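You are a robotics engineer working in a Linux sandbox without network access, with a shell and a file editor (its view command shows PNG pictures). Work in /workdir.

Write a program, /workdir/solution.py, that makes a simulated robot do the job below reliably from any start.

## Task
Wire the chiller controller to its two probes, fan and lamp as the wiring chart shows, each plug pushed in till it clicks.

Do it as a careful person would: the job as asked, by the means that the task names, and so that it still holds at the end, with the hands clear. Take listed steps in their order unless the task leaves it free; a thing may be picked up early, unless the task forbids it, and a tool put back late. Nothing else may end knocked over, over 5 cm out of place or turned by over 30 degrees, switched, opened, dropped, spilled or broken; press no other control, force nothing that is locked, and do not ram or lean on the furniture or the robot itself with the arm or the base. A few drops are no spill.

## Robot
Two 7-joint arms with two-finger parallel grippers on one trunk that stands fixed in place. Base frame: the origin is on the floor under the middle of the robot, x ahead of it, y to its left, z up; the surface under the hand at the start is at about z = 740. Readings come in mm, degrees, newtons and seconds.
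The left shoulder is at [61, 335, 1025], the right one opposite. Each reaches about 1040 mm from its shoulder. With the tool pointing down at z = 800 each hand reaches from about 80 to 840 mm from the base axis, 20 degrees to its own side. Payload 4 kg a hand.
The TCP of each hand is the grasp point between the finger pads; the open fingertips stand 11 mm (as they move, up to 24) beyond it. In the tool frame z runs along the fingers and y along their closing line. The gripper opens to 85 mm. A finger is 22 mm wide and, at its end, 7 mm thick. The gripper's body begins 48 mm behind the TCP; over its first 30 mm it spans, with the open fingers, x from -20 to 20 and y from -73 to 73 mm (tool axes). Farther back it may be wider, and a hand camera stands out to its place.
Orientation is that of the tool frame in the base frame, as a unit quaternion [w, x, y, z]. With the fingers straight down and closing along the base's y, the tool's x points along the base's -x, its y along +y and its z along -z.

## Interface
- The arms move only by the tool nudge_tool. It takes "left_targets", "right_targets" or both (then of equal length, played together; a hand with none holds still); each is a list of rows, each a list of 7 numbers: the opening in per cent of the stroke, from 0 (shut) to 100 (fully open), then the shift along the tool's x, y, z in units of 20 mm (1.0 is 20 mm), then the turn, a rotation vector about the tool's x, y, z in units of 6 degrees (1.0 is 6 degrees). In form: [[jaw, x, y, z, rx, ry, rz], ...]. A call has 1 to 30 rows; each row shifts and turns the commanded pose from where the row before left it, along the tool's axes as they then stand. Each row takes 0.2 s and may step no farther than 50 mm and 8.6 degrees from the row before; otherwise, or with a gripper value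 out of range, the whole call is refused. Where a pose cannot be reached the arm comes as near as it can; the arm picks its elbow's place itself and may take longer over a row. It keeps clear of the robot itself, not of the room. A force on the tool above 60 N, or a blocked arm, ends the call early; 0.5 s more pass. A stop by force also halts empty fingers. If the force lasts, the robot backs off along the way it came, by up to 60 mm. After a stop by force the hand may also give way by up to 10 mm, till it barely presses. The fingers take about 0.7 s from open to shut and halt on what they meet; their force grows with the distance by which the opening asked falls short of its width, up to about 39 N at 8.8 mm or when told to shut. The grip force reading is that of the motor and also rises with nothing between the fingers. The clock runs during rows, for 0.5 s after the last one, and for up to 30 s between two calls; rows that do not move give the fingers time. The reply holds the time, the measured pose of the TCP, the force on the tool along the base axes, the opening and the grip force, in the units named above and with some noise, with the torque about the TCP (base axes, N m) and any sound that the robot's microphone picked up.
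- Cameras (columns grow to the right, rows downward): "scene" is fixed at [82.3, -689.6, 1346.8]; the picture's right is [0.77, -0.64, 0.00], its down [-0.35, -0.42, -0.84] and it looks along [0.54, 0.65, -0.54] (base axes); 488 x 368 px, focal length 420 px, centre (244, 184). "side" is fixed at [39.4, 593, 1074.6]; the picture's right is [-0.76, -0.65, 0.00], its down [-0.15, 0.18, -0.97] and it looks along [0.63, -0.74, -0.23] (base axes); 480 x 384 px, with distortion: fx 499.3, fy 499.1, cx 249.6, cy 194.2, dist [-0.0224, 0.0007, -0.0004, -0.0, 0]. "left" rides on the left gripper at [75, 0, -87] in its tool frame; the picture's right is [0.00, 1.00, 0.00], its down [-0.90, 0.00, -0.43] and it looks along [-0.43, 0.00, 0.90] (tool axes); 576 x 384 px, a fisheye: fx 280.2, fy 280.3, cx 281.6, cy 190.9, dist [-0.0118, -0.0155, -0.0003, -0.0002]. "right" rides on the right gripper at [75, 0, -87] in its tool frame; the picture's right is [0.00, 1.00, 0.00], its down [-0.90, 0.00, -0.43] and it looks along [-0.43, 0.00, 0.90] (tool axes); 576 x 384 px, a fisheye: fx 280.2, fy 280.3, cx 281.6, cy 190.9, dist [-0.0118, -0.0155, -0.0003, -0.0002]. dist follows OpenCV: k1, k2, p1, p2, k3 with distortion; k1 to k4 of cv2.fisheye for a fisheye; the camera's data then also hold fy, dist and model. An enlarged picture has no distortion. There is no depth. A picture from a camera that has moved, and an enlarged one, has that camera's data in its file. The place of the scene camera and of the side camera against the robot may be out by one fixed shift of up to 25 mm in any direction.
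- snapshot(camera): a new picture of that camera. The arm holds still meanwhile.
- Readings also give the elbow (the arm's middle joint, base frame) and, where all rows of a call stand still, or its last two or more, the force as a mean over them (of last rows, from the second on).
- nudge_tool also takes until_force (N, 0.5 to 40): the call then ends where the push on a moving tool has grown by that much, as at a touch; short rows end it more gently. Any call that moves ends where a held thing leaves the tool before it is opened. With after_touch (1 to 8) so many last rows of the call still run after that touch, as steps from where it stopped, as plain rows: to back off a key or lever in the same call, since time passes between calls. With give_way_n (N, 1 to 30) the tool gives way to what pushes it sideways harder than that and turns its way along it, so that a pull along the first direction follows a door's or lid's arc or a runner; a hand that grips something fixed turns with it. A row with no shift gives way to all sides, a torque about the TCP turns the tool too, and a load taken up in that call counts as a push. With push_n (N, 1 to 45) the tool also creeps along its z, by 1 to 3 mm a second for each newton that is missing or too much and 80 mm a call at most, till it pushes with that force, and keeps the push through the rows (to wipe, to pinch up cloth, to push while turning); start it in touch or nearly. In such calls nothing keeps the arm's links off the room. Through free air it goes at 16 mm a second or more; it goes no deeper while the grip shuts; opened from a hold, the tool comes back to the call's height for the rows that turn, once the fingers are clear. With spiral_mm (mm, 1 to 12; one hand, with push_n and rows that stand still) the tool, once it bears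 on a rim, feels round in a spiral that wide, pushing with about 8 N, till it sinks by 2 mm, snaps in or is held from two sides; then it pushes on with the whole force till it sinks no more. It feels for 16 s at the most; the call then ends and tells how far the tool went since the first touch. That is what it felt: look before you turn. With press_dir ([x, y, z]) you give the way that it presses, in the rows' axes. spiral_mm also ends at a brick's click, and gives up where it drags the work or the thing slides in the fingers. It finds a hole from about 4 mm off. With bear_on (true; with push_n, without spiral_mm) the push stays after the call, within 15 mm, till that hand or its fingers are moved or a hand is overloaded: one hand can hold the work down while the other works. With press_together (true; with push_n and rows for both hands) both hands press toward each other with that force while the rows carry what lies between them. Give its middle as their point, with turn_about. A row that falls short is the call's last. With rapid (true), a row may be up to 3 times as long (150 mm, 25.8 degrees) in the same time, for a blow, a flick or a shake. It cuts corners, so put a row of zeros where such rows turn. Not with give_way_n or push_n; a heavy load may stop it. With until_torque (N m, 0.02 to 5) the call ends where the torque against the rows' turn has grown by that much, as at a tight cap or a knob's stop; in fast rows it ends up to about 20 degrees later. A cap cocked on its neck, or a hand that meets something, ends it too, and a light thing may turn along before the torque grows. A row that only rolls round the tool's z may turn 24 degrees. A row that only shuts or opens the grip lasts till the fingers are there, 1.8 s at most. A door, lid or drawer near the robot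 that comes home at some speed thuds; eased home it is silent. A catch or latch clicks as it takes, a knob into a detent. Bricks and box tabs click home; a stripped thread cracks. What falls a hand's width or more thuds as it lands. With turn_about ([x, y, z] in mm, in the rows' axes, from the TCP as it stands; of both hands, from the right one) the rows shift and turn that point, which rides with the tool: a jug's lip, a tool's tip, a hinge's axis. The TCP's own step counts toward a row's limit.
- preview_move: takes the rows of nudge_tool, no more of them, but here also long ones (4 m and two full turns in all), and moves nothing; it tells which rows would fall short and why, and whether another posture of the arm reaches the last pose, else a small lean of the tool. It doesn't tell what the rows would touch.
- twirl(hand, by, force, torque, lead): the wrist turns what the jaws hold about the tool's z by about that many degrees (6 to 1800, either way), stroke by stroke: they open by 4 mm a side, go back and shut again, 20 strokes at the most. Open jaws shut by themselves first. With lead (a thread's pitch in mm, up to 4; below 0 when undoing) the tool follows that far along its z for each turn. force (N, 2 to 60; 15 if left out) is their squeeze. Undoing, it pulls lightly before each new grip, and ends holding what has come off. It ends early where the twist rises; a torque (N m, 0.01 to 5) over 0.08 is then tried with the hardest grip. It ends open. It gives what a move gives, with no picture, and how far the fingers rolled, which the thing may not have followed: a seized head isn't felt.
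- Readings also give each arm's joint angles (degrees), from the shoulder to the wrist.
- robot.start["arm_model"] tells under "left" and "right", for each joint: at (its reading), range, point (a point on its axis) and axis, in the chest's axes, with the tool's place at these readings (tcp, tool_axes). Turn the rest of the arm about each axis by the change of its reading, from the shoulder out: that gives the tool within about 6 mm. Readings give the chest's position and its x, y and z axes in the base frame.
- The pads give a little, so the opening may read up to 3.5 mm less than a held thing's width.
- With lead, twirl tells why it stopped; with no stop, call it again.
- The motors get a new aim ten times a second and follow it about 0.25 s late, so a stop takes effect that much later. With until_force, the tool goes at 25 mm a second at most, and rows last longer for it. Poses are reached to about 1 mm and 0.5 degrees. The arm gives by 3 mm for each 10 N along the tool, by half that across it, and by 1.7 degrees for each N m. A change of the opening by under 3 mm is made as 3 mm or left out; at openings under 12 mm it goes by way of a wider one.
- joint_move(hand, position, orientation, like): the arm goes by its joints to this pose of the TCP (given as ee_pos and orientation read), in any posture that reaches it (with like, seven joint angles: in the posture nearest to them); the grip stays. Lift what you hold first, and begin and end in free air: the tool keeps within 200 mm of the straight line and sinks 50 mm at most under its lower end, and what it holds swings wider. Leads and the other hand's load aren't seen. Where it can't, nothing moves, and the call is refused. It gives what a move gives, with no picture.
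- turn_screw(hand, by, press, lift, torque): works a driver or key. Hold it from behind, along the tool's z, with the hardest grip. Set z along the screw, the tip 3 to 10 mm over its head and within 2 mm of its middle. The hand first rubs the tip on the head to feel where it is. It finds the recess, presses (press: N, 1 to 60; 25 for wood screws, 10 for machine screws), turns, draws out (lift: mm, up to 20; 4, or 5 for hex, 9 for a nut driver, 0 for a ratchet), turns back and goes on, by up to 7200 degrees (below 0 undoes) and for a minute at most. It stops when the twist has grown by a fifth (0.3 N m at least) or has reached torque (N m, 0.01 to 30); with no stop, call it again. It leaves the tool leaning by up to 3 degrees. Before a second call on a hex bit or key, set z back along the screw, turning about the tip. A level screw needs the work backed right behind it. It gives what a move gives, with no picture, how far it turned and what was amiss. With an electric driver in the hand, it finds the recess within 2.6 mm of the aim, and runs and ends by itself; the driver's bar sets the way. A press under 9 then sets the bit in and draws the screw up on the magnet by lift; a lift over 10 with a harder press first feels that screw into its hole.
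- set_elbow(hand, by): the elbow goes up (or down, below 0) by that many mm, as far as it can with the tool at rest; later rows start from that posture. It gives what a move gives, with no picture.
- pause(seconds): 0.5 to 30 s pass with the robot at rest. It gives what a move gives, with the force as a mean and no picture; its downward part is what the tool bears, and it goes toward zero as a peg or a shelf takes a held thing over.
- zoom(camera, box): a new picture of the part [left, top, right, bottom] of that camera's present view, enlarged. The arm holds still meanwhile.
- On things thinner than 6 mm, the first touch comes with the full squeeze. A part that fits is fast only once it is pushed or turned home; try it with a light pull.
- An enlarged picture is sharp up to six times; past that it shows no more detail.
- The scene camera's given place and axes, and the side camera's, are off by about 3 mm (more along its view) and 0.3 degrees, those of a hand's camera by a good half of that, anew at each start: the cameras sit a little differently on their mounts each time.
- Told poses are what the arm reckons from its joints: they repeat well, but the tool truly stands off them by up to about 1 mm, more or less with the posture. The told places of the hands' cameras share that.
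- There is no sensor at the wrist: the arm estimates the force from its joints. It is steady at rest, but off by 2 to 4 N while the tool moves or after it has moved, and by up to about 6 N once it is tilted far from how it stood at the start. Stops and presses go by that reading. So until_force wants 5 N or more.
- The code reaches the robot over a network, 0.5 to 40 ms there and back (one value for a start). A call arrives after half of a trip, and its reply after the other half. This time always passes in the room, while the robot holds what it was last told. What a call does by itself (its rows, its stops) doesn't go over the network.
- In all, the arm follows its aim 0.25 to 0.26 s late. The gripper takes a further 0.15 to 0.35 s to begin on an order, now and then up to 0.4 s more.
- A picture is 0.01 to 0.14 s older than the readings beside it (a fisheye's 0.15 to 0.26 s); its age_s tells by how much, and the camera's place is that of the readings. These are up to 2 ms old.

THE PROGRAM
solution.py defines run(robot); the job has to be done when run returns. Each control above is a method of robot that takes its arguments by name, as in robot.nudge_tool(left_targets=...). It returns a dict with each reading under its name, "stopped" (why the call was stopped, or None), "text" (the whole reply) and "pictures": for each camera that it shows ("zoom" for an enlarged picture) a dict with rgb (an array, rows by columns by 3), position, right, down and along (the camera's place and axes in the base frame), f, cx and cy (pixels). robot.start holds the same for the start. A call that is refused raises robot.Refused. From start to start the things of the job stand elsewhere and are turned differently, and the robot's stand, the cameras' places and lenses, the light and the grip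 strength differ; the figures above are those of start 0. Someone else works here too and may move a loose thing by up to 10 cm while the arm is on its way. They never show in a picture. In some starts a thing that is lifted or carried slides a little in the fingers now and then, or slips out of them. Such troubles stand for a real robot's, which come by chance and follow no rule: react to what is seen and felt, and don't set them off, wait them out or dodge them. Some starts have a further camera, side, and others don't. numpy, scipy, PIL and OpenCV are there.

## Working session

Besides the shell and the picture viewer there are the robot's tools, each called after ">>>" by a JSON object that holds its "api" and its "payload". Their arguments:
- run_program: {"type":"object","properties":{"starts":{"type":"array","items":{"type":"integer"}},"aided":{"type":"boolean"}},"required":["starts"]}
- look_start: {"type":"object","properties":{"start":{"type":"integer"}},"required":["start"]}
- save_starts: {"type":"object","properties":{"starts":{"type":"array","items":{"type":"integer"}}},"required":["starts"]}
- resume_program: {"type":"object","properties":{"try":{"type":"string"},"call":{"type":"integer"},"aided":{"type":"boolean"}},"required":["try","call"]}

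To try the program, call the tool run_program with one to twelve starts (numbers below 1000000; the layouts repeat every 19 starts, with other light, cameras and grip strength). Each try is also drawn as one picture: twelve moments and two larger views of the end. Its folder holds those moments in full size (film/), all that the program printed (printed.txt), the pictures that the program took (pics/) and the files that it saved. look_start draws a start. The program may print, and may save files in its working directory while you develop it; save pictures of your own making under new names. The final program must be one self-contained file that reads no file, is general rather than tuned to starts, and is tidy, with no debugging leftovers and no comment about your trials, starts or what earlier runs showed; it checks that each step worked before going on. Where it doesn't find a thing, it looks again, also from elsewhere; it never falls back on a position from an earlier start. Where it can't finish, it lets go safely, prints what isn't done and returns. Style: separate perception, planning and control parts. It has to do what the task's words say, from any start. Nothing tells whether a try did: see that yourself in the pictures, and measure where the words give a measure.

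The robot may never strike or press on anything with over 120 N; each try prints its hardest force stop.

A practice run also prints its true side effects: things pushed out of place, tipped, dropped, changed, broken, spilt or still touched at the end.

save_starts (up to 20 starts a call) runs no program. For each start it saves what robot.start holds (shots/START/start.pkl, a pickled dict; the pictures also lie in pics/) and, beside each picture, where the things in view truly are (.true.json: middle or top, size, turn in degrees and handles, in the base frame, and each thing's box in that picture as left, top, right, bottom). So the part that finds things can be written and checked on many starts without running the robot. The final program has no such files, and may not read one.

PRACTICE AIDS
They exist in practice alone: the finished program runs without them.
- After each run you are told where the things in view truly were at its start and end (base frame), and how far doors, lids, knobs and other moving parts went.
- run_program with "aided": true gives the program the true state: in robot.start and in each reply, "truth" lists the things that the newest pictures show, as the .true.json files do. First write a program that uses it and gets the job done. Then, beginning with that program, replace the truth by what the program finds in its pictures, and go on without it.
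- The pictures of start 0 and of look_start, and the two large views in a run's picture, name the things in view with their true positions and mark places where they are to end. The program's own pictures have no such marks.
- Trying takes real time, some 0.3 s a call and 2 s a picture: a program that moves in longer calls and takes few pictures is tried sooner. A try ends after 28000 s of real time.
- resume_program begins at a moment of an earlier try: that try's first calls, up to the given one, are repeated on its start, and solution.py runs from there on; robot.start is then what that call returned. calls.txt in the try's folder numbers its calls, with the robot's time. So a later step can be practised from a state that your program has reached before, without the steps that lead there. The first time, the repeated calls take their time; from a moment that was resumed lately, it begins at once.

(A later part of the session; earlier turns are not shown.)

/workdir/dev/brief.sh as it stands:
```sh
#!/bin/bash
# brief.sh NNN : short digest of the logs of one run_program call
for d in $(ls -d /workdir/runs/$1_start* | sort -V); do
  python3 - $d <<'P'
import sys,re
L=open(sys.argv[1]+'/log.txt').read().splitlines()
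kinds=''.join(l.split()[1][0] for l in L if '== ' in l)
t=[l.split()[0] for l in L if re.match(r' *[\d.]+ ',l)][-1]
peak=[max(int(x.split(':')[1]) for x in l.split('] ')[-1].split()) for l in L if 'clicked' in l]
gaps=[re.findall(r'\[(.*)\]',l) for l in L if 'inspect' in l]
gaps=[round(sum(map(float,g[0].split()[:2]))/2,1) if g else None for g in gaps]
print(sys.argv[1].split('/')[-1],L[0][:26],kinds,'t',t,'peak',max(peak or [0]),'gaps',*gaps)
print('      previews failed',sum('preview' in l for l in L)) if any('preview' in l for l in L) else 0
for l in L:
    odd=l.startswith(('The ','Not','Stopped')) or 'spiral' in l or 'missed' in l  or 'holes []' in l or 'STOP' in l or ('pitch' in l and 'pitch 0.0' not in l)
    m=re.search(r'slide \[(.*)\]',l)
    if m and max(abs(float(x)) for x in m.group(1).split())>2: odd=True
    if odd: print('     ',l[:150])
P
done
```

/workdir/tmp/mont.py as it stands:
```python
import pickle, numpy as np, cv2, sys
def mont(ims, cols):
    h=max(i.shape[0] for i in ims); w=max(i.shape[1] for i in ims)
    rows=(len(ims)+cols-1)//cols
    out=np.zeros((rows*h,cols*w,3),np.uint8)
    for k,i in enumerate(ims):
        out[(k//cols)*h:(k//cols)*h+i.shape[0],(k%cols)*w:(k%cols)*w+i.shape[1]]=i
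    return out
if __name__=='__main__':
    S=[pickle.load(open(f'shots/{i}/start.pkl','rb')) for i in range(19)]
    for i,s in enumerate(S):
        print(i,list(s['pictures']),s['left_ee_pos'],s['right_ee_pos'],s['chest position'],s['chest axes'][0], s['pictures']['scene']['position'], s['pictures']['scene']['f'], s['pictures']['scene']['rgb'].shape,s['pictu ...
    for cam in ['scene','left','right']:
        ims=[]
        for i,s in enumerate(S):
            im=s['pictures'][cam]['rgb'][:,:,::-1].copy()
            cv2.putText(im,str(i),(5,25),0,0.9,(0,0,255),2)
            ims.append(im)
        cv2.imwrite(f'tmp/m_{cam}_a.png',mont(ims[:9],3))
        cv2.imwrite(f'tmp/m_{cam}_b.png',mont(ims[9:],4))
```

>>> {"api": "run_program", "payload": {"starts": [1,2,3,4,6,8,10,17]}}

```text
start 1: the program ran to its end; ended at 277 s after 231 calls; force stops 0; side effects: none; picture: runs/018_start1/film.png
truly, at the start (base frame, mm): green lead middle [451.0, -45.0, 744.0]; green plug middle [525.0, 198.0, 747.0], turned -117.0 degrees; green plug middle [398.0, -295.0, 747.0], turned -118.0 degrees; blue lead middle [358.0, 106.0, 743.0]; blue plug middle [346.0, 363.0, 747.0], turned -104.0 degrees; blue plug middle [367.0, -151.0, 747.0], turned -82.0 degrees; red lead middle [428.0, 18.0, 744.0]; red plug middle [409.0, 273.0, 747.0], turned -93.0 degrees; red plug middle [452.0, -238.0, 747.0], turned -82.0 degrees; yellow lead middle [478.0, 93.0, 743.0]; yellow plug middle [460.0, 347.0, 747.0], turned -85.0 degrees; yellow plug middle [509.0, -160.0, 747.0], turned -73.0 degrees
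truly, at the end (base frame, mm): green lead middle [437.0, 87.0, 760.0]; green plug middle [438.0, 221.0, 747.0], turned -122.0 degrees; green plug middle [558.0, 124.0, 776.0], turned 113.0 degrees; blue lead middle [452.0, 121.0, 759.0]; blue plug middle [559.0, 280.0, 776.0], turned 26.0 degrees; blue plug middle [559.0, 28.0, 776.0], turned 106.0 degrees; red lead middle [448.0, 28.0, 756.0]; red plug middle [558.0, 172.0, 776.0], turned 79.0 degrees; red plug middle [559.0, -80.0, 776.0], turned 109.0 degrees; yellow lead middle [471.0, -15.0, 757.0]; yellow plug middle [559.0, 76.0, 776.0], turned 108.0 degrees; yellow plug middle [559.0, -190.0, 776.0], turned 115.0 degrees; valve ball middle [518.0, -420.0, 766.0], turned 90.0 degrees; valve ball middle [568.0, -420.0, 766.0], turned 90.0 degrees; valve body middle [443.0, -459.0, 768.0], turned -90.0 degrees
Not done: the green plug for AIR PROBE

start 2: the program ran to its end; ended at 284 s after 252 calls; force stops 0; side effects: none; picture: runs/018_start2/film.png
truly, at the start (base frame, mm): green lead middle [453.0, -113.0, 743.0]; green plug middle [431.0, 144.0, 747.0], turned -92.0 degrees; green plug middle [475.0, -369.0, 747.0], turned -92.0 degrees; blue lead middle [480.0, -9.0, 743.0]; blue plug middle [480.0, 248.0, 747.0], turned -107.0 degrees; blue plug middle [477.0, -266.0, 747.0], turned -85.0 degrees; red lead middle [535.0, -82.0, 743.0]; red plug middle [531.0, 175.0, 747.0], turned -94.0 degrees; red plug middle [538.0, -339.0, 747.0], turned -84.0 degrees; yellow lead middle [618.0, 62.0, 743.0]; yellow plug middle [613.0, 319.0, 747.0], turned -92.0 degrees; yellow plug middle [622.0, -195.0, 747.0], turned -86.0 degrees
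truly, at the end (base frame, mm): green lead middle [534.0, 160.0, 756.0]; green plug middle [659.0, 290.0, 776.0], turned 47.0 degrees; green plug middle [658.0, 24.0, 776.0], turned 3.0 degrees; blue lead middle [534.0, 55.0, 756.0]; blue plug middle [659.0, 180.0, 776.0], turned -67.0 degrees; blue plug middle [658.0, -72.0, 776.0], turned 148.0 degrees; red lead middle [534.0, -54.0, 756.0]; red plug middle [659.0, 72.0, 776.0], turned -56.0 degrees; red plug middle [659.0, -180.0, 776.0], turned 121.0 degrees; yellow lead middle [536.0, -155.0, 755.0]; yellow plug middle [659.0, -24.0, 776.0], turned 23.0 degrees; yellow plug middle [659.0, -290.0, 776.0], turned -144.0 degrees; valve ball middle [618.0, -520.0, 766.0], turned 90.0 degrees; valve ball middle [668.0, -520.0, 766.0], turned 90.0 degrees; valve body middle [543.0, -559.0, 768.0], turned -90.0 degrees; wiring chart middle [907.0, 120.0, 873.0], turned -84.0 degrees
Done: all eight plugs are home.

start 3: the program ran to its end; ended at 270 s after 244 calls; force stops 0; side effects: none; picture: runs/018_start3/film.png
truly, at the start (base frame, mm): green lead middle [386.0, -12.0, 743.0]; green plug middle [376.0, 244.0, 747.0], turned -94.0 degrees; green plug middle [397.0, -269.0, 747.0], turned -95.0 degrees; blue lead middle [438.0, 109.0, 743.0]; blue plug middle [417.0, 365.0, 747.0], turned -102.0 degrees; blue plug middle [456.0, -148.0, 747.0], turned -80.0 degrees; red lead middle [546.0, -62.0, 743.0]; red plug middle [566.0, 194.0, 747.0], turned -99.0 degrees; red plug middle [525.0, -318.0, 747.0], turned -89.0 degrees; yellow lead middle [525.0, 77.0, 743.0]; yellow plug middle [534.0, 333.0, 747.0], turned -95.0 degrees; yellow plug middle [516.0, -180.0, 747.0],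 turned -89.0 degrees
truly, at the end (base frame, mm): green lead middle [485.0, 210.0, 756.0]; green plug middle [609.0, 340.0, 776.0], turned 67.0 degrees; green plug middle [608.0, 74.0, 776.0], turned 91.0 degrees; blue lead middle [484.0, 106.0, 756.0]; blue plug middle [608.0, 230.0, 776.0], turned 18.0 degrees; blue plug middle [609.0, -22.0, 776.0], turned 137.0 degrees; red lead middle [494.0, -25.0, 755.0]; red plug middle [608.0, 122.0, 776.0], turned -90.0 degrees; red plug middle [609.0, -130.0, 776.0], turned 93.0 degrees; yellow lead middle [492.0, -81.0, 757.0]; yellow plug middle [609.0, 26.0, 776.0], turned -67.0 degrees; yellow plug middle [609.0, -240.0, 776.0], turned -108.0 degrees; valve ball middle [568.0, -470.0, 766.0], turned 90.0 degrees; valve ball middle [618.0, -470.0, 766.0], turned 90.0 degrees; valve body middle [493.0, -509.0, 768.0], turned -90.0 degrees
Done: all eight plugs are home.

start 4: the program ran to its end; ended at 298 s after 251 calls; force stops 0; side effects: none; picture: runs/018_start4/film.png
truly, at the start (base frame, mm): green lead middle [350.0, -106.0, 743.0]; green plug middle [360.0, 150.0, 747.0], turned -98.0 degrees; green plug middle [341.0, -363.0, 747.0], turned -99.0 degrees; blue lead middle [393.0, -65.0, 743.0]; blue plug middle [392.0, 192.0, 747.0], turned -108.0 degrees; blue plug middle [392.0, -322.0, 747.0], turned -80.0 degrees; red lead middle [476.0, -250.0, 744.0]; red plug middle [423.0, -37.0, 747.0], turned -116.0 degrees; red plug middle [534.0, -484.0, 747.0], turned -58.0 degrees; yellow lead middle [489.0, -44.0, 744.0]; yellow plug middle [530.0, 208.0, 747.0], turned -100.0 degrees; yellow plug middle [434.0, -293.0, 747.0], turned -98.0 degrees; valve ball middle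 [518.0, -620.0, 766.0], turned 90.0 degrees; valve ball middle [568.0, -620.0, 766.0], turned 90.0 degrees; valve body middle [443.0, -659.0, 768.0], turned -90.0 degrees; wiring chart middle [812.0, -8.0, 873.0], turned -74.0 degrees
truly, at the end (base frame, mm): green lead middle [434.0, 60.0, 757.0]; green plug middle [558.0, 190.0, 776.0], turned 72.0 degrees; green plug middle [559.0, -76.0, 776.0], turned 67.0 degrees; blue lead middle [434.0, -45.0, 756.0]; blue plug middle [559.0, 80.0, 776.0], turned 51.0 degrees; blue plug middle [559.0, -172.0, 776.0], turned -135.0 degrees; red lead middle [434.0, -157.0, 755.0]; red plug middle [558.0, -28.0, 776.0], turned 65.0 degrees; red plug middle [559.0, -280.0, 776.0], turned 18.0 degrees; yellow lead middle [435.0, -257.0, 755.0]; yellow plug middle [558.0, -124.0, 776.0], turned -86.0 degrees; yellow plug middle [559.0, -390.0, 776.0], turned 172.0 degrees; valve ball middle [518.0, -620.0, 766.0], turned 90.0 degrees; valve ball middle [568.0, -620.0, 766.0], turned 90.0 degrees; valve body middle [443.0, -659.0, 768.0], turned -90.0 degrees; wiring chart middle [812.0, -8.0, 873.0], turned -74.0 degrees
Done: all eight plugs are home.

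start 6: the program ran to its end; ended at 284 s after 252 calls; force stops 0; side effects: none; picture: runs/018_start6/film.png
truly, at the start (base frame, mm): green lead middle [340.0, 31.0, 743.0]; green plug middle [355.0, 288.0, 747.0], turned -100.0 degrees; green plug middle [326.0, -226.0, 747.0], turned -100.0 degrees; blue lead middle [388.0, -21.0, 743.0]; blue plug middle [388.0, 236.0, 747.0], turned -107.0 degrees; blue plug middle [386.0, -278.0, 747.0], turned -85.0 degrees; red lead middle [516.0, 44.0, 743.0]; red plug middle [520.0, 301.0, 747.0], turned -96.0 degrees; red plug middle [509.0, -213.0, 747.0], turned -86.0 degrees; yellow lead middle [469.0, 78.0, 743.0]; yellow plug middle [488.0, 335.0, 747.0], turned -97.0 degrees; yellow plug middle [450.0, -178.0, 747.0], turned -91.0 degrees; wiring chart middle [831.0, 119.0, 873.0], turned -98.0 degrees
truly, at the end (base frame, mm): green lead middle [435.0, 210.0, 757.0]; green plug middle [559.0, 340.0, 776.0], turned 63.0 degrees; green plug middle [558.0, 74.0, 776.0], turned -114.0 degrees; blue lead middle [433.0, 105.0, 756.0]; blue plug middle [559.0, 230.0, 776.0], turned 52.0 degrees; blue plug middle [558.0, -22.0, 776.0], turned 172.0 degrees; red lead middle [435.0, -8.0, 754.0]; red plug middle [558.0, 122.0, 776.0], turned 62.0 degrees; red plug middle [559.0, -130.0, 776.0], turned 129.0 degrees; yellow lead middle [435.0, -109.0, 755.0]; yellow plug middle [558.0, 26.0, 776.0], turned 116.0 degrees; yellow plug middle [559.0, -240.0, 776.0], turned -129.0 degrees; valve ball middle [518.0, -470.0, 766.0], turned 90.0 degrees; valve ball middle [568.0, -470.0, 766.0], turned 90.0 degrees; valve body middle [443.0, -509.0, 768.0], turned -90.0 degrees
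Done: all eight plugs are home.

start 8: the program ran to its end; ended at 294 s after 263 calls; force stops 0; side effects: none; picture: runs/018_start8/film.png
truly, at the start (base frame, mm): green lead middle [424.0, -45.0, 743.0]; green plug middle [421.0, 212.0, 747.0], turned -96.0 degrees; green plug middle [428.0, -302.0, 747.0], turned -96.0 degrees; blue lead middle [626.0, -16.0, 743.0]; blue plug middle [637.0, 241.0, 747.0], turned -109.0 degrees; blue plug middle [613.0, -273.0, 747.0], turned -87.0 degrees; red lead middle [526.0, 94.0, 743.0]; red plug middle [513.0, 351.0, 747.0], turned -92.0 degrees; red plug middle [537.0, -162.0, 747.0], turned -82.0 degrees; yellow lead middle [566.0, -2.0, 743.0]; yellow plug middle [571.0, 255.0, 747.0], turned -94.0 degrees; yellow plug middle [561.0, -259.0, 747.0], turned -88.0 degrees
truly, at the end (base frame, mm): green lead middle [540.0, 191.0, 755.0]; green plug middle [658.0, 340.0, 776.0], turned -5.0 degrees; green plug middle [659.0, 74.0, 776.0], turned -117.0 degrees; blue lead middle [556.0, 76.0, 755.0]; blue plug middle [659.0, 230.0, 776.0], turned -33.0 degrees; blue plug middle [658.0, -22.0, 776.0], turned 162.0 degrees; red lead middle [541.0, 0.0, 758.0]; red plug middle [659.0, 122.0, 776.0], turned 1.0 degrees; red plug middle [659.0, -130.0, 776.0], turned 140.0 degrees; yellow lead middle [567.0, -61.0, 758.0]; yellow plug middle [658.0, 26.0, 776.0], turned 90.0 degrees; yellow plug middle [659.0, -240.0, 776.0], turned -90.0 degrees; valve ball middle [618.0, -470.0, 766.0], turned 90.0 degrees; valve ball middle [668.0, -470.0, 766.0], turned 90.0 degrees; valve body middle [543.0, -509.0, 768.0], turned -90.0 degrees; wiring chart middle [901.0, -46.0, 873.0], turned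 -96.0 degrees
Done: all eight plugs are home.

start 10: the program ran to its end; ended at 280 s after 245 calls; force stops 0; side effects: none; picture: runs/018_start10/film.png
truly, at the start (base frame, mm): green lead middle [454.0, 5.0, 743.0]; green plug middle [442.0, 262.0, 747.0], turned -95.0 degrees; green plug middle [467.0, -252.0, 747.0], turned -96.0 degrees; blue lead middle [473.0, 166.0, 743.0]; blue plug middle [476.0, 423.0, 747.0], turned -111.0 degrees; blue plug middle [476.0, -91.0, 747.0], turned -82.0 degrees; red lead middle [531.0, 141.0, 743.0]; red plug middle [526.0, 398.0, 747.0], turned -94.0 degrees; red plug middle [534.0, -116.0, 747.0], turned -84.0 degrees; yellow lead middle [608.0, 86.0, 743.0]; yellow plug middle [595.0, 343.0, 747.0], turned -90.0 degrees; yellow plug middle [620.0, -170.0, 747.0], turned -84.0 degrees; valve ball middle [618.0, -420.0, 766.0], turned 90.0 degrees; valve body middle [543.0, -459.0, 768.0], turned -90.0 degrees
truly, at the end (base frame, mm): green lead middle [552.0, 222.0, 761.0]; green plug middle [659.0, 390.0, 776.0], turned 38.0 degrees; green plug middle [659.0, 124.0, 776.0], turned -42.0 degrees; blue lead middle [547.0, 147.0, 761.0]; blue plug middle [659.0, 280.0, 776.0], turned 62.0 degrees; blue plug middle [659.0, 28.0, 776.0], turned 91.0 degrees; red lead middle [536.0, 36.0, 752.0]; red plug middle [658.0, 172.0, 776.0], turned 66.0 degrees; red plug middle [659.0, -80.0, 776.0], turned -139.0 degrees; yellow lead middle [563.0, -11.0, 762.0]; yellow plug middle [658.0, 76.0, 776.0], turned 67.0 degrees; yellow plug middle [659.0, -190.0, 776.0], turned -126.0 degrees; valve ball middle [618.0, -420.0, 766.0], turned 90.0 degrees; valve ball middle [668.0, -420.0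, 766.0], turned 90.0 degrees; valve body middle [543.0, -459.0, 768.0], turned -90.0 degrees
Done: all eight plugs are home.

start 17: the program ran to its end; ended at 327 s after 284 calls; force stops 0; side effects: none; picture: runs/018_start17/film.png
truly, at the start (base frame, mm): green lead middle [343.0, -65.0, 743.0]; green plug middle [355.0, 191.0, 747.0], turned -101.0 degrees; green plug middle [356.0, -322.0, 747.0], turned 155.0 degrees; blue lead middle [349.0, 30.0, 743.0]; blue plug middle [329.0, 286.0, 747.0], turned -60.0 degrees; blue plug middle [367.0, -226.0, 747.0], turned -80.0 degrees; red lead middle [488.0, -118.0, 743.0]; red plug middle [515.0, 138.0, 747.0], turned -101.0 degrees; red plug middle [460.0, -373.0, 747.0], turned -91.0 degrees; yellow lead middle [526.0, 65.0, 743.0]; yellow plug middle [515.0, 321.0, 747.0], turned -91.0 degrees; yellow plug middle [537.0, -192.0, 747.0], turned -84.0 degrees
truly, at the end (base frame, mm): green lead middle [448.0, 129.0, 754.0]; green plug middle [559.0, 290.0, 776.0], turned 71.0 degrees; green plug middle [559.0, 24.0, 776.0], turned -42.0 degrees; blue lead middle [454.0, 50.0, 759.0]; blue plug middle [559.0, 180.0, 776.0], turned 57.0 degrees; blue plug middle [559.0, -72.0, 776.0], turned 114.0 degrees; red lead middle [438.0, -63.0, 753.0]; red plug middle [559.0, 72.0, 776.0], turned -11.0 degrees; red plug middle [559.0, -180.0, 776.0], turned 128.0 degrees; yellow lead middle [472.0, -110.0, 758.0]; yellow plug middle [558.0, -24.0, 776.0], turned 120.0 degrees; yellow plug middle [559.0, -290.0, 776.0], turned 85.0 degrees; valve ball middle [518.0, -520.0, 766.0], turned 90.0 degrees; valve ball middle [568.0, -520.0, 766.0], turned 90.0 degrees; valve body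 middle [443.0, -559.0, 768.0], turned -90.0 degrees; wiring chart middle [818.0, -118.0, 873.0], turned -104.0 degrees
Done: all eight plugs are home.
```

```bash
cd /workdir; dev/brief.sh 018 | cut -c1-190 | awk 'NR<60'
```

```text
018_start1 face 566.1 middle 99.8 [(' rrccrccccc t 275.2 peak 18 gaps
      Not done: the green plug for AIR PROBE
018_start2 face 662.9 middle 0.6 [('A rrcccccccc t 282.9 peak 18 gaps 1.2 1.0 0.3 0.9 0.3 1.4 -0.1 0.6
       255.3    holes [array([-2.1,  0.5])] slide [1.9 1.9 2.4]
018_start3 face 609.6 middle 48.9 [(' rcccccccc t 268.1 peak 20 gaps -0.8 -0.1 0.6 -0.2 0.8 1.5 1.4 -0.1
       125.5    holes [array([0.3, 2.2])] slide [-2.2 -2.2  0.2]
018_start4 face 562.6 middle -99.2 [( drcccccccc t 296.2 peak 22 gaps 1.0 -1.5 -0.1 -0.4 0.4 0.2 -0.1 0.9
018_start6 face 561.8 middle 48.8 [(' rrcccccccc t 282.5 peak 24 gaps 0.6 1.4 2.1 1.4 -2.0 0.2 -0.9 -0.2
         missed ['left'] ['left hand out of reach, approached as far as the arm can: row 6 (row 6: joint 3, 7 at its end (1 is at the shoulder); short by 8.
         missed ['left'] ['left hand out of reach, approached as far as the arm can: row 1 (row 1: joint 3, 7 at its end (1 is at the shoulder); short by 5.
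        57.6    holes [array([1.6, 0.4])] slide [-2.3 -2.2 -2.2]
018_start8 face 664.0 middle 47.5 [(' rdccccccdcc t 293.0 peak 19 gaps 2.0 1.0 0.8 1.5 0.6 1.8 -0.2 0.1
018_start10 face 663.4 middle 99.4 [(' rcccccccc t 277.9 peak 31 gaps -0.2 1.4 3.0 1.4 0.1 -0.6 -0.8 -0.2
       215.3    marks [ 4.7  4.4 -0.4] -1.1 pitch -6.3 width 13.9
       219.6    marks [ 3.6  4.3 -0.2] -1.9 pitch -4.5 width 13.9
018_start17 face 562.7 middle -0.5 [(' rrdcccccccsc t 325.4 peak 32 gaps 0.9 1.2 1.5 0.1 0.6 -0.6 -0.2 -1.6
       155.4    holes [array([ 1.4, -0. ])] slide [2.3 1.9 2. ]
       297.4    spiral 11.9 at [-18.1   0.3   1.4] stopped in row 2 (right hand): it sank and bears again, or is held from two sides; the commanded pose is 
```

```bash
cd /workdir && wc -l src/*.py && cat dev/brief.sh && cat dev/lib.py && ls runs | tail -20
```

```text
   58 src/p0_head.py
  153 src/p1_geometry.py
   50 src/p2a_colour.py
  132 src/p2b_sockets.py
   98 src/p2c_plugs.py
   86 src/p2d_held.py
  333 src/p3_plan.py
  171 src/p4a_arms.py
  347 src/p5_task.py
 1428 total
#!/bin/bash
# brief.sh NNN : short digest of the logs of one run_program call
for d in $(ls -d /workdir/runs/$1_start* | sort -V); do
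  python3 - $d <<'P'
import sys,re
L=open(sys.argv[1]+'/log.txt').read().splitlines()
kinds=''.join(l.split()[1][0] for l in L if '== ' in l)
t=[l.split()[0] for l in L if re.match(r' *[\d.]+ ',l)][-1]
peak=[max(int(x.split(':')[1]) for x in l.split('] ')[-1].split()) for l in L if 'clicked' in l]
gaps=[re.findall(r'\[(.*)\]',l) for l in L if 'inspect' in l]
gaps=[round(sum(map(float,g[0].split()[:2]))/2,1) if g else None for g in gaps]
print(sys.argv[1].split('/')[-1],L[0][:26],kinds,'t',t,'peak',max(peak or [0]),'gaps',*gaps)
print('      previews failed',sum('preview' in l for l in L)) if any('preview' in l for l in L) else 0
for l in L:
    odd=l.startswith(('The ','Not','Stopped')) or 'spiral' in l or 'missed' in l  or 'holes []' in l or 'STOP' in l or ('pitch' in l and 'pitch 0.0' not in l)
    m=re.search(r'slide \[(.*)\]',l)
    if m and max(abs(float(x)) for x in m.group(1).split())>2: odd=True
    if odd: print('     ',l[:150])
P
done
import glob, pickle, json, sys
sys.path.insert(0,'/workdir/tmp')
from mont import mont
for _f in sorted(glob.glob('/workdir/src/p[0-9]*.py')): exec(compile(open(_f).read(),_f,'exec'))
np.set_printoptions(precision=2,suppress=True,linewidth=200)
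def P(path): return pickle.load(open(path,'rb'))
def V(entry):
    v=View.__new__(View); v.__dict__.update(entry[0]); return v
def B(v): return v.rgb[:,:,::-1].copy()
STN={0:(665,-50),1:(565,100),2:(665,0),3:(615,50),4:(565,-100),5:(565,-50),6:(565,50),7:(465,100),8:(665,50),9:(665,50),10:(665,100),11:(515,0),12:(515,50),13:(515,-50),14:(565,0),15:(615,0),16:(565,50),17:(565,0),18:(515,50)}
def truth(k):
    T={}
    for f in glob.glob(f'/workdir/shots/{k}/pics/*.true.json'):
        for t in json.load(open(f))['things']:
            if t['name'].endswith(' plug'): T[tuple(t['centre'])]=t
    return list(T.values())
def L(run, n):
    f=glob.glob(f'/workdir/runs/{run}/pics/{n:03d}_*.png')[0]
    d=json.load(open(f[:-3]+'json')); d['rgb']=cv2.imread(f)[:,:,::-1].copy(); return View(d)
def show(run, ns, cols=3, scale=1.0, out='tmp/v.png'):
    ims=[]
    for n in ns:
        im=cv2.resize(B(L(run,n)),None,fx=scale,fy=scale,interpolation=cv2.INTER_AREA); cv2.putText(im,str(n),(4,20),0,0.7,(0,255,255),2); ims.append(im)
    cv2.imwrite('/workdir/'+out,mont(ims,cols))
def plot(x, ys, title='', size=(420,170), ymax=1.0):
    im=np.full((size[1],size[0],3),255,np.uint8)
    X=((np.asarray(x)-x[0])/(x[-1]-x[0])*(size[0]-1))
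    for t in np.arange(np.ceil(x[0]/10)*10,x[-1],10):
        u=int((t-x[0])/(x[-1]-x[0])*(size[0]-1)); cv2.line(im,(u,0),(u,size[1]),(120,120,120) if t==0 else (220,220,220),1)
    for y,c in zip(ys,[(255,0,0),(0,0,255),(0,140,0),(0,0,0)]):
        cv2.polylines(im,[np.c_[X,(1-np.asarray(y)/ymax)*(size[1]-1)].astype(np.int32)],False,c,1,cv2.LINE_AA)
    cv2.putText(im,title,(3,12),0,0.4,(0,0,0),1); cv2.rectangle(im,(0,0),(size[0]-1,size[1]-1),(0,0,0)); return im
def recs(run, kind):
    """(picture number, args) of recorded perception calls"""
    out=[]; f=open(f'/workdir/runs/{run}/rec.pkl','rb')
    pics=[]
    for p in sorted(glob.glob(f'/workdir/runs/{run}/pics/*.json'),key=lambda p:int(p.split('/')[-1].split('_')[0])):
        if p.endswith('.true.json'): continue
        d=json.load(open(p)); pics.append((int(p.split('/')[-1].split('_')[0]),np.array(d['position']),np.array(d['along'])))
    last=0
    while True:
        try: name,place,axes,arg=pickle.load(f)
        except EOFError: break
        c=[n for n,p,a in pics if n>=last and n>0 and np.abs(p-place).max()<0.06 and np.abs(a-axes[2]).max()<0.002]
        if not c: continue
        n=c[0]; last=n
        if name!=kind: continue
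        if name=='read_marks': arg=Plug(*arg)
        if name=='find_plugs':
            o,a,b,sh=arg; arg=grid(o,a-o,b-o,np.arange(sh[1]),np.arange(sh[0]))
        out.append((n,arg))
    return out
014_start12
014_start13
014_start14
014_start17
014_start7
015_start14
016_start33
016_start5
017_start11
017_start12
017_start13
017_start7
018_start1
018_start10
018_start17
018_start2
018_start3
018_start4
018_start6
018_start8
```

```bash
cd /workdir && cat src/p0_head.py src/p1_geometry.py src/p2a_colour.py src/p2b_sockets.py
```

```text
"""Wire the chiller controller to its probes, fan and lamp as the chart shows.

Units are mm, degrees and newtons; places are in the robot's base frame.
The file has four parts: geometry, perception, planning and control.
"""
from dataclasses import dataclass, field, replace
from functools import cached_property
from itertools import permutations, product

import cv2
import numpy as np
from scipy import ndimage
from scipy.spatial.transform import Rotation

HANDS = ("left", "right")
SIDE = {"left": 1.0, "right": -1.0}
OTHER = {"left": "right", "right": "left"}
AHEAD, LEFT, UP = np.eye(3)

# The bench and the row of boxes on it, whose faces look at the robot.
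TABLE_Z = 740.0
SOCKET_Z = TABLE_Z + 36.0
SOCKET_RING = 4.0           # radius of the bright ring round a socket
PORT_PITCH = 48.0
PORTS = ("PORT 1", "PORT 2", "PORT 3", "PORT 4")
LABEL_LINES = (29.5, 17.0)  # heights of a device's two lines of print above its socket
# A device's name is told by the width of its first word over that of its second.
WORD_RATIOS = {"AIR PROBE": 0.48, "COIL PROBE": 0.67, "SHELF LAMP": 1.16, "CASE FAN": 1.43}

# A lead. From back to front its plug has a black sleeve, a coloured body and a pin.
LEAD_LENGTH = 460.0
SLEEVE_LENGTH = 10.0
BODY_LENGTH, BODY_WIDTH, BODY_ROUNDING = 28.0, 14.0, 2.0
PIN_LENGTH = 30.0
LYING_Z = TABLE_Z + BODY_WIDTH / 2
HUES = {"red": 2.0, "yellow": 47.0, "green": 135.0, "blue": 221.0}

# The arms, and the gripper in the tool frame.
SHOULDER = np.array([61.0, 335.0, 1025.0])      # the left one
WRIST = np.array([0.0, 0.0, -310.0])
REACH = (256.0, 720.0)      # from shoulder to wrist
STROKE = 85.2
FINGERTIP = 24.5            # how far the nearly shut fingertips stand beyond the TCP
HEEL = np.array([11.0, 0.0, FINGERTIP])     # their lowest edge when they lean forward
CAMERA_AT = np.array([75.0, 0.0, -87.0])
POSTURE = (-45.0, 30.0, -85.0, 90.0, 30.0, 88.0, 135.0)     # leaves a wrist room to turn both ways

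# How a plug is taken: the hand leans back from the pin, so that it clears the boxes.
GRIP_TILT = 14.0
GRIP_OPENING = 24.0
LOW_GRIP, HIGH_GRIP = 2.6, 5.6      # the heel's height: near the bench, or over a lead that lies there
CARRY_Z = SOCKET_Z + 30.0
HARDEST_PUSH = 48.0
LOOK_GAP = 22.0             # between the pin and the face, at the last look
RAKE_OPENING = 13.0

# Where a hand's camera waits: before the faces, aside from the controller's middle, height; the hand's tilt.
LOOKOUT = (205.0, 230.0, 1110.0, 0.0)


# =============================================================================
# Geometry
# =============================================================================

def unit(vector):
    return np.asarray(vector, float) / np.linalg.norm(vector)


def level(heading):
    """The level unit vector that points `heading` degrees left of the base's x."""
    return np.array([np.cos(np.radians(heading)), np.sin(np.radians(heading)), 0.0])


def heading_of(vector):
    return float(np.degrees(np.arctan2(vector[1], vector[0])))


def wrap(angle, middle=0.0):
    """The same angle, within 180 degrees of `middle`."""
    return (angle - middle + 180.0) % 360.0 - 180.0 + middle


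def distance(place, other):
    """The distance between places as seen from above."""
    return np.linalg.norm((np.asarray(place) - other)[..., :2], axis=-1)


def tool_axes(heading, tilt=0.0):
    """Fingers down, leaning `tilt` degrees towards `heading`, with the camera behind them."""
    turn = Rotation.from_euler("ZY", [heading, -tilt], degrees=True).as_matrix()
    return turn @ np.diag([-1.0, 1.0, -1.0])


@dataclass(frozen=True)
class Pose:
    place: np.ndarray
    axes: np.ndarray

    def to_base(self, points):
        return self.place + np.asarray(points, float) @ self.axes.T

    def to_tool(self, points):
        return (np.asarray(points, float) - self.place) @ self.axes

    def turn_to(self, other):
        """The rotation vector (degrees, own axes) that leads to the other pose."""
        return Rotation.from_matrix(self.axes.T @ other.axes).as_rotvec(degrees=True)

    def towards(self, other, part):
        turn = Rotation.from_rotvec(part * self.turn_to(other), degrees=True).as_matrix()
        return Pose(self.place + part * (other.place - self.place), self.axes @ turn)


@dataclass(frozen=True)
class Stance:
    """A hand's pose by heading and tilt. The heading is not wrapped: it tells the wrist's way."""
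    place: np.ndarray
    heading: float = 0.0
    tilt: float = 0.0

    @property
    def pose(self):
        return Pose(self.place, tool_axes(self.heading, self.tilt))

    def shifted(self, shift):
        return replace(self, place=self.place + shift)

    def raised_to(self, height):
        return self.shifted(UP * (height - self.place[2]))

    def towards(self, other, part):
        return Stance(*(a + (b - a) * part for a, b in (
            (self.place, other.place), (self.heading, other.heading), (self.tilt, other.tilt))))


def stance_with(tool_point, place, heading, tilt):
    """The stance that puts a point given in the tool frame at this place."""
    return Stance(place - tool_axes(heading, tilt) @ tool_point, heading, tilt)


def stance_of(pose, near_heading):
    heading = wrap(heading_of(pose.axes[:, 1]) - 90.0, near_heading)
    tilt = np.degrees(np.arctan2(pose.axes[:, 2] @ level(heading), -pose.axes[2, 2]))
    return Stance(pose.place, heading, float(tilt))


class View:
    """A picture with its camera: a fisheye snapshot or a distortion-free enlargement."""

    def __init__(self, picture):
        self.rgb = np.asarray(picture["rgb"])
        self.place = np.array(picture["position"], float)
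        self.axes = np.array([picture[k] for k in ("right", "down", "along")], float)
        self.focal = np.array([picture["f"], picture.get("fy", picture["f"])], float)
        self.centre = np.array([picture["cx"], picture["cy"]], float) - 0.5
        self.fisheye = np.array(picture["dist"]) if picture.get("model") == "fisheye" else None

    @cached_property
    def light(self):
        return np.log(self.rgb.astype(np.float32).mean(axis=2) + 15.0)

    @cached_property
    def colours(self):
        return colourfulness(self.rgb)

    def foreign(self, colour):
        """An image that is 1 where a lead of another colour is seen."""
        return np.any([self.colours[other] > 0.25 for other in HUES if other != colour], axis=0).astype(np.float32)

    def _stretch(self, angle):
        return 1.0 + sum(k * angle ** (2 * i + 2) for i, k in enumerate(self.fisheye))

    def project(self, points):
        seen = (np.asarray(points, float) - self.place) @ self.axes.T
        if self.fisheye is None:
            flat = seen[..., :2] / np.maximum(seen[..., 2:], 1e-3)
        else:
            off_axis = np.linalg.norm(seen[..., :2], axis=-1, keepdims=True) + 1e-9
            angle = np.minimum(np.arctan2(off_axis, seen[..., 2:]), 1.5)
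            flat = seen[..., :2] / off_axis * angle * self._stretch(angle)
        return flat * self.focal + self.centre

    def ray(self, pixels):
        flat = (np.asarray(pixels, float) - self.centre) / self.focal
        radius = np.linalg.norm(flat, axis=-1, keepdims=True) + 1e-9
        angle = np.arctan(radius)
        if self.fisheye is not None:
            for _ in range(10):
                angle = radius / self._stretch(angle)
        return np.concatenate([flat / radius * np.sin(angle), np.cos(angle)], -1) @ self.axes

    def hit(self, pixels, point, normal):
        """Where the rays of these pixels meet a plane."""
        ray = self.ray(pixels)
        return self.place + ray * (np.dot(point - self.place, normal) / (ray @ normal))[..., None]

    def sees(self, points, margin=1.0):
        pixels = self.project(points)
        size = np.array(self.rgb.shape[1::-1])
        return np.all((pixels >= margin) & (pixels <= size - 1 - margin), axis=-1)

    def sample(self, image, points):
        """The image's values at a two-dimensional array of base points; 0 outside it."""
        pixels = self.project(points).astype(np.float32)
        return cv2.remap(image, pixels[..., 0], pixels[..., 1], cv2.INTER_LINEAR)


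def grid(origin, across, down, columns, rows):
    """Points of a plane: `columns` and `rows` are distances along `across` and `down`."""
    return (np.asarray(origin, float) + np.asarray(columns)[None, :, None] * across
            + np.asarray(rows)[:, None, None] * down)


# =============================================================================
# Perception
# =============================================================================

def balanced(rgb):
    """The picture as floats from 0 to 1, with the cast of its grey parts taken out."""
    image = rgb.astype(np.float32) / 255.0
    pixels = image[::4, ::4].reshape(-1, 3)
    top, low = pixels.max(axis=1), pixels.min(axis=1)
    grey = pixels[(low > 0.15) & (top < 0.95) & (top - low < 0.22 * top)]
    if len(grey) < 100:
        return image
    return image / np.median(grey / grey.mean(axis=1, keepdims=True), axis=0)


def colourfulness(rgb):
    """For each lead colour, an image of how saturated each pixel of that hue is."""
    image = cv2.GaussianBlur(balanced(rgb), (0, 0), 0.8)
    hue = cv2.cvtColor(image, cv2.COLOR_RGB2HSV)[..., 0]
    strength = (image.max(axis=2) - image.min(axis=2)) / (image.max(axis=2) + 0.06)
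    return {name: strength * (np.abs(wrap(hue - middle)) < 21.0) for name, middle in HUES.items()}


def disc(radius):
    size = 2 * int(round(radius)) + 1
    return cv2.getStructuringElement(cv2.MORPH_ELLIPSE, (size, size))


def find_blue_box(view):
    """The middle of the blue box's lower front edge, or None: it tells where the boxes stand."""
    step = 2.0
    points = grid([150.0, view.place[1] - 330.0, TABLE_Z], LEFT, AHEAD,
                  np.arange(0, 660, step), np.arange(0, 800, step))
    blue = view.sample(view.colours["blue"], points) > 0.36
    solid = ndimage.binary_fill_holes(ndimage.binary_closing(blue, np.ones((3, 3))))
    labels, _ = ndimage.label(ndimage.binary_opening(solid, np.ones((11, 11))))
    found = []
    for rows, columns in ndimage.find_objects(labels):
        breadth, depth = (step * (span.stop - span.start) for span in (columns, rows))
        at_border = columns.start < 3 or columns.stop > blue.shape[1] - 3
        if at_border or not (60.0 < breadth < 160.0 and 25.0 < depth < 230.0):
            continue
        near = rows.start
        while near > 0 and solid[near - 1, columns].mean() > 0.25:
            near -= 1
        edge = points[near:near + 4, columns][solid[near:near + 4, columns]]
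        found.append((breadth, np.array([points[near, 0, 0], edge[:, 1].mean(), TABLE_Z])))
    return min(found, key=lambda item: item[0])[1] if found else None


def ring_response(face, step, plain):
    """How much each place of a face looks like a dark hole in a bright ring; if `plain`, on bare ground."""
    reach = int(np.ceil(9.5 / step))
    down, across = np.mgrid[-reach:reach + 1, -reach:reach + 1] * step
    radius, angle = np.hypot(across, down), np.degrees(np.arctan2(down, across))

    def mean_over(image, region):
        return cv2.filter2D(image, -1, (region / region.sum()).astype(np.float32))

    ring, ground = np.abs(radius - SOCKET_RING - 0.2) < 0.5, np.abs(radius - 8.0) < 1.5
    hole = mean_over(face, radius < SOCKET_RING - 1.0)
    arcs = [mean_over(face, ring & (np.abs(wrap(angle - middle)) < 30.0)) for middle in range(0, 360, 45)]
    clutter = np.sqrt(np.abs(mean_over(face ** 2, ground) - mean_over(face, ground) ** 2))
    return np.min(arcs, axis=0) - hole - 2.0 * clutter * plain


def find_sockets(view, near, across, upright, plain):
    """The places of the empty sockets seen round a place on the boxes' faces, plainest first."""
    step = 0.25
    points = grid(near, LEFT, UP, np.arange(-across, across, step), np.arange(-upright, upright, step))
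    response = ring_response(view.sample(view.light, points), step, plain)
    response[~ndimage.binary_erosion(view.sees(points), iterations=int(5.0 / step))] = 0.0
    labels, _ = ndimage.label(response > 0.07)
    found = []
    for index, window in enumerate(ndimage.find_objects(labels), start=1):
        patch = response[window] * (labels[window] == index)
        weights = np.maximum(patch - 0.5 * patch.max(), 0.0)
        middle = np.average(points[window].reshape(-1, 3), axis=0, weights=weights.ravel())
        found.append((patch.max(), view.hit(view.project(middle), UP * SOCKET_Z, UP)))
    return [place for _, place in sorted(found, key=lambda item: -item[0])]


def inked_columns(strip, ground):
    """The columns in which a strip of print stands out from its ground, lighter or darker."""
    contrast = np.abs(strip - np.median(ground))
    return np.flatnonzero((contrast > max(0.5 * np.percentile(contrast, 97), 0.08)).sum(axis=0) > 1)


def read_label(view, socket):
    """The width of the first word over that of the second, in the two lines above a socket."""
    widths = []
    for height in LABEL_LINES:
        points = grid(socket + UP * height, LEFT, UP, np.arange(-29, 29, 0.25), np.arange(-5, 2.5, 0.25))
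        strip = view.sample(view.light, points)
        columns = inked_columns(strip, np.hstack([strip[:, :16], strip[:, -16:]]))
        if len(columns) < 20 or not view.sees(points).all():
            return np.nan
        widths.append(np.ptp(columns))
    return widths[0] / widths[1]


def names_for(ratios):
    """The devices' names in the order of these word ratios, or None if they don't clearly fit."""
    def misfits(names):
        return np.abs(np.log(np.array(ratios) / [WORD_RATIOS[name] for name in names]))

    if len(ratios) != len(WORD_RATIOS):
        return None
    best = min(permutations(WORD_RATIOS), key=lambda names: np.nansum(np.minimum(misfits(names), 0.2)))
    return list(best) if np.sum(misfits(best) < 0.08) >= len(ratios) - 1 else None


def name_sockets(sightings):
    """The eight sockets' places by name, from (place, word ratio) sightings; None if they don't add up."""
    groups = []
    for place, ratio in sorted(sightings, key=lambda sighting: -sighting[0][1]):
        if not groups or groups[-1][-1][0][1] - place[1] > PORT_PITCH / 3:
            groups.append([])
        groups[-1].append((place, ratio))
    places = np.array([np.mean([place for place, _ in group], axis=0) for group in groups])
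    ratios = [np.median([ratio for _, ratio in group if np.isfinite(ratio)] or [np.nan]) for group in groups]
    for first in range(len(groups) - len(PORTS) + 1):
        last = first + len(PORTS)
        if np.all(np.abs(np.diff(places[first:last, 1]) + PORT_PITCH) < 7.0):
            names = names_for(ratios[:first] + ratios[last:])
            return names and dict(zip([*names[:first], *PORTS, *names[first:]], places))
    return None


def find_bars(view, face_x):
    """The chart's coloured bars from the top down, as (colour, two ends on an upright plane), or None."""
    behind_boxes = np.array([face_x + 100.0, 0.0, 0.0])
    bars = []
    for colour, strength in view.colours.items():
        rows, columns = np.nonzero(strength > 0.22)
        places = view.hit(np.stack([columns, rows], axis=-1), behind_boxes, AHEAD)
        beyond = (places[:, 2] > TABLE_Z + 70.0) & (view.ray(np.stack([columns, rows], axis=-1))[:, 0] > 0.3)
        mask = np.zeros(strength.shape, np.uint8)
        mask[rows[beyond], columns[beyond]] = 1
        labels, count = ndimage.label(cv2.dilate(mask, disc(1)))
        spans = []
        for index in range(1, count + 1):
            part = places[beyond & (labels[rows, columns] == index)]
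            if len(part) >= 30:
                _, spread, axes = np.linalg.svd(part - part.mean(axis=0), full_matrices=False)
                along = (part - part.mean(axis=0)) @ axes[0]
                ends = part.mean(axis=0) + np.outer([along.min(), along.max()], axes[0])
                if spread[0] > 7.0 * spread[1] and np.ptp(along) > 40.0:
                    spans.append(ends[np.argsort(-ends[:, 1])])
        if not spans:
            return None
        bars.append((colour, min(spans, key=lambda ends: abs(ends[:, 1].mean() - view.place[1]))))
    return sorted(bars, key=lambda bar: -bar[1][:, 2].mean())


def chart_points(bars, across, down):
    """Places on the chart as seen on the bars' plane; `across` is in bars, `down` in rows."""
    corners = np.array([[end, row] for row in range(len(bars)) for end in (0, 1)], float)
    ends = np.concatenate([ends for _, ends in bars])
    mapping, _ = cv2.findHomography(corners, ends[:, 1:])
    flat = cv2.perspectiveTransform(np.stack(np.meshgrid(across, down), axis=-1).astype(float), mapping)
    return np.concatenate([np.full(flat.shape[:2] + (1,), ends[0, 0]), flat], axis=-1)


def read_name(view, bars, row):
    """The width of the first word over that of the second, in the frame at a bar's right end."""
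    points = chart_points(bars, np.linspace(1.027, 1.76, 300), row + np.linspace(-0.4, 0.08, 50))
    strip = view.sample(view.light, points)
    columns = inked_columns(strip, strip[[0, -1]])
    if len(columns) < 100 or not view.sees(points).all():
        return np.nan
    gap = int(np.argmax(np.diff(columns)))
    return (columns[gap] - columns[0] + 1) / (columns[-1] - columns[gap + 1] + 1)


def read_chart(view, face_x):
    """The colour of the lead that belongs in each socket, by the socket's name; None if unsure."""
    bars = find_bars(view, face_x)
    names = bars and names_for([read_name(view, bars, row) for row in range(len(bars))])
    return names and {end: colour for port, (colour, _), device in zip(PORTS, bars, names) for end in (port, device)}
```

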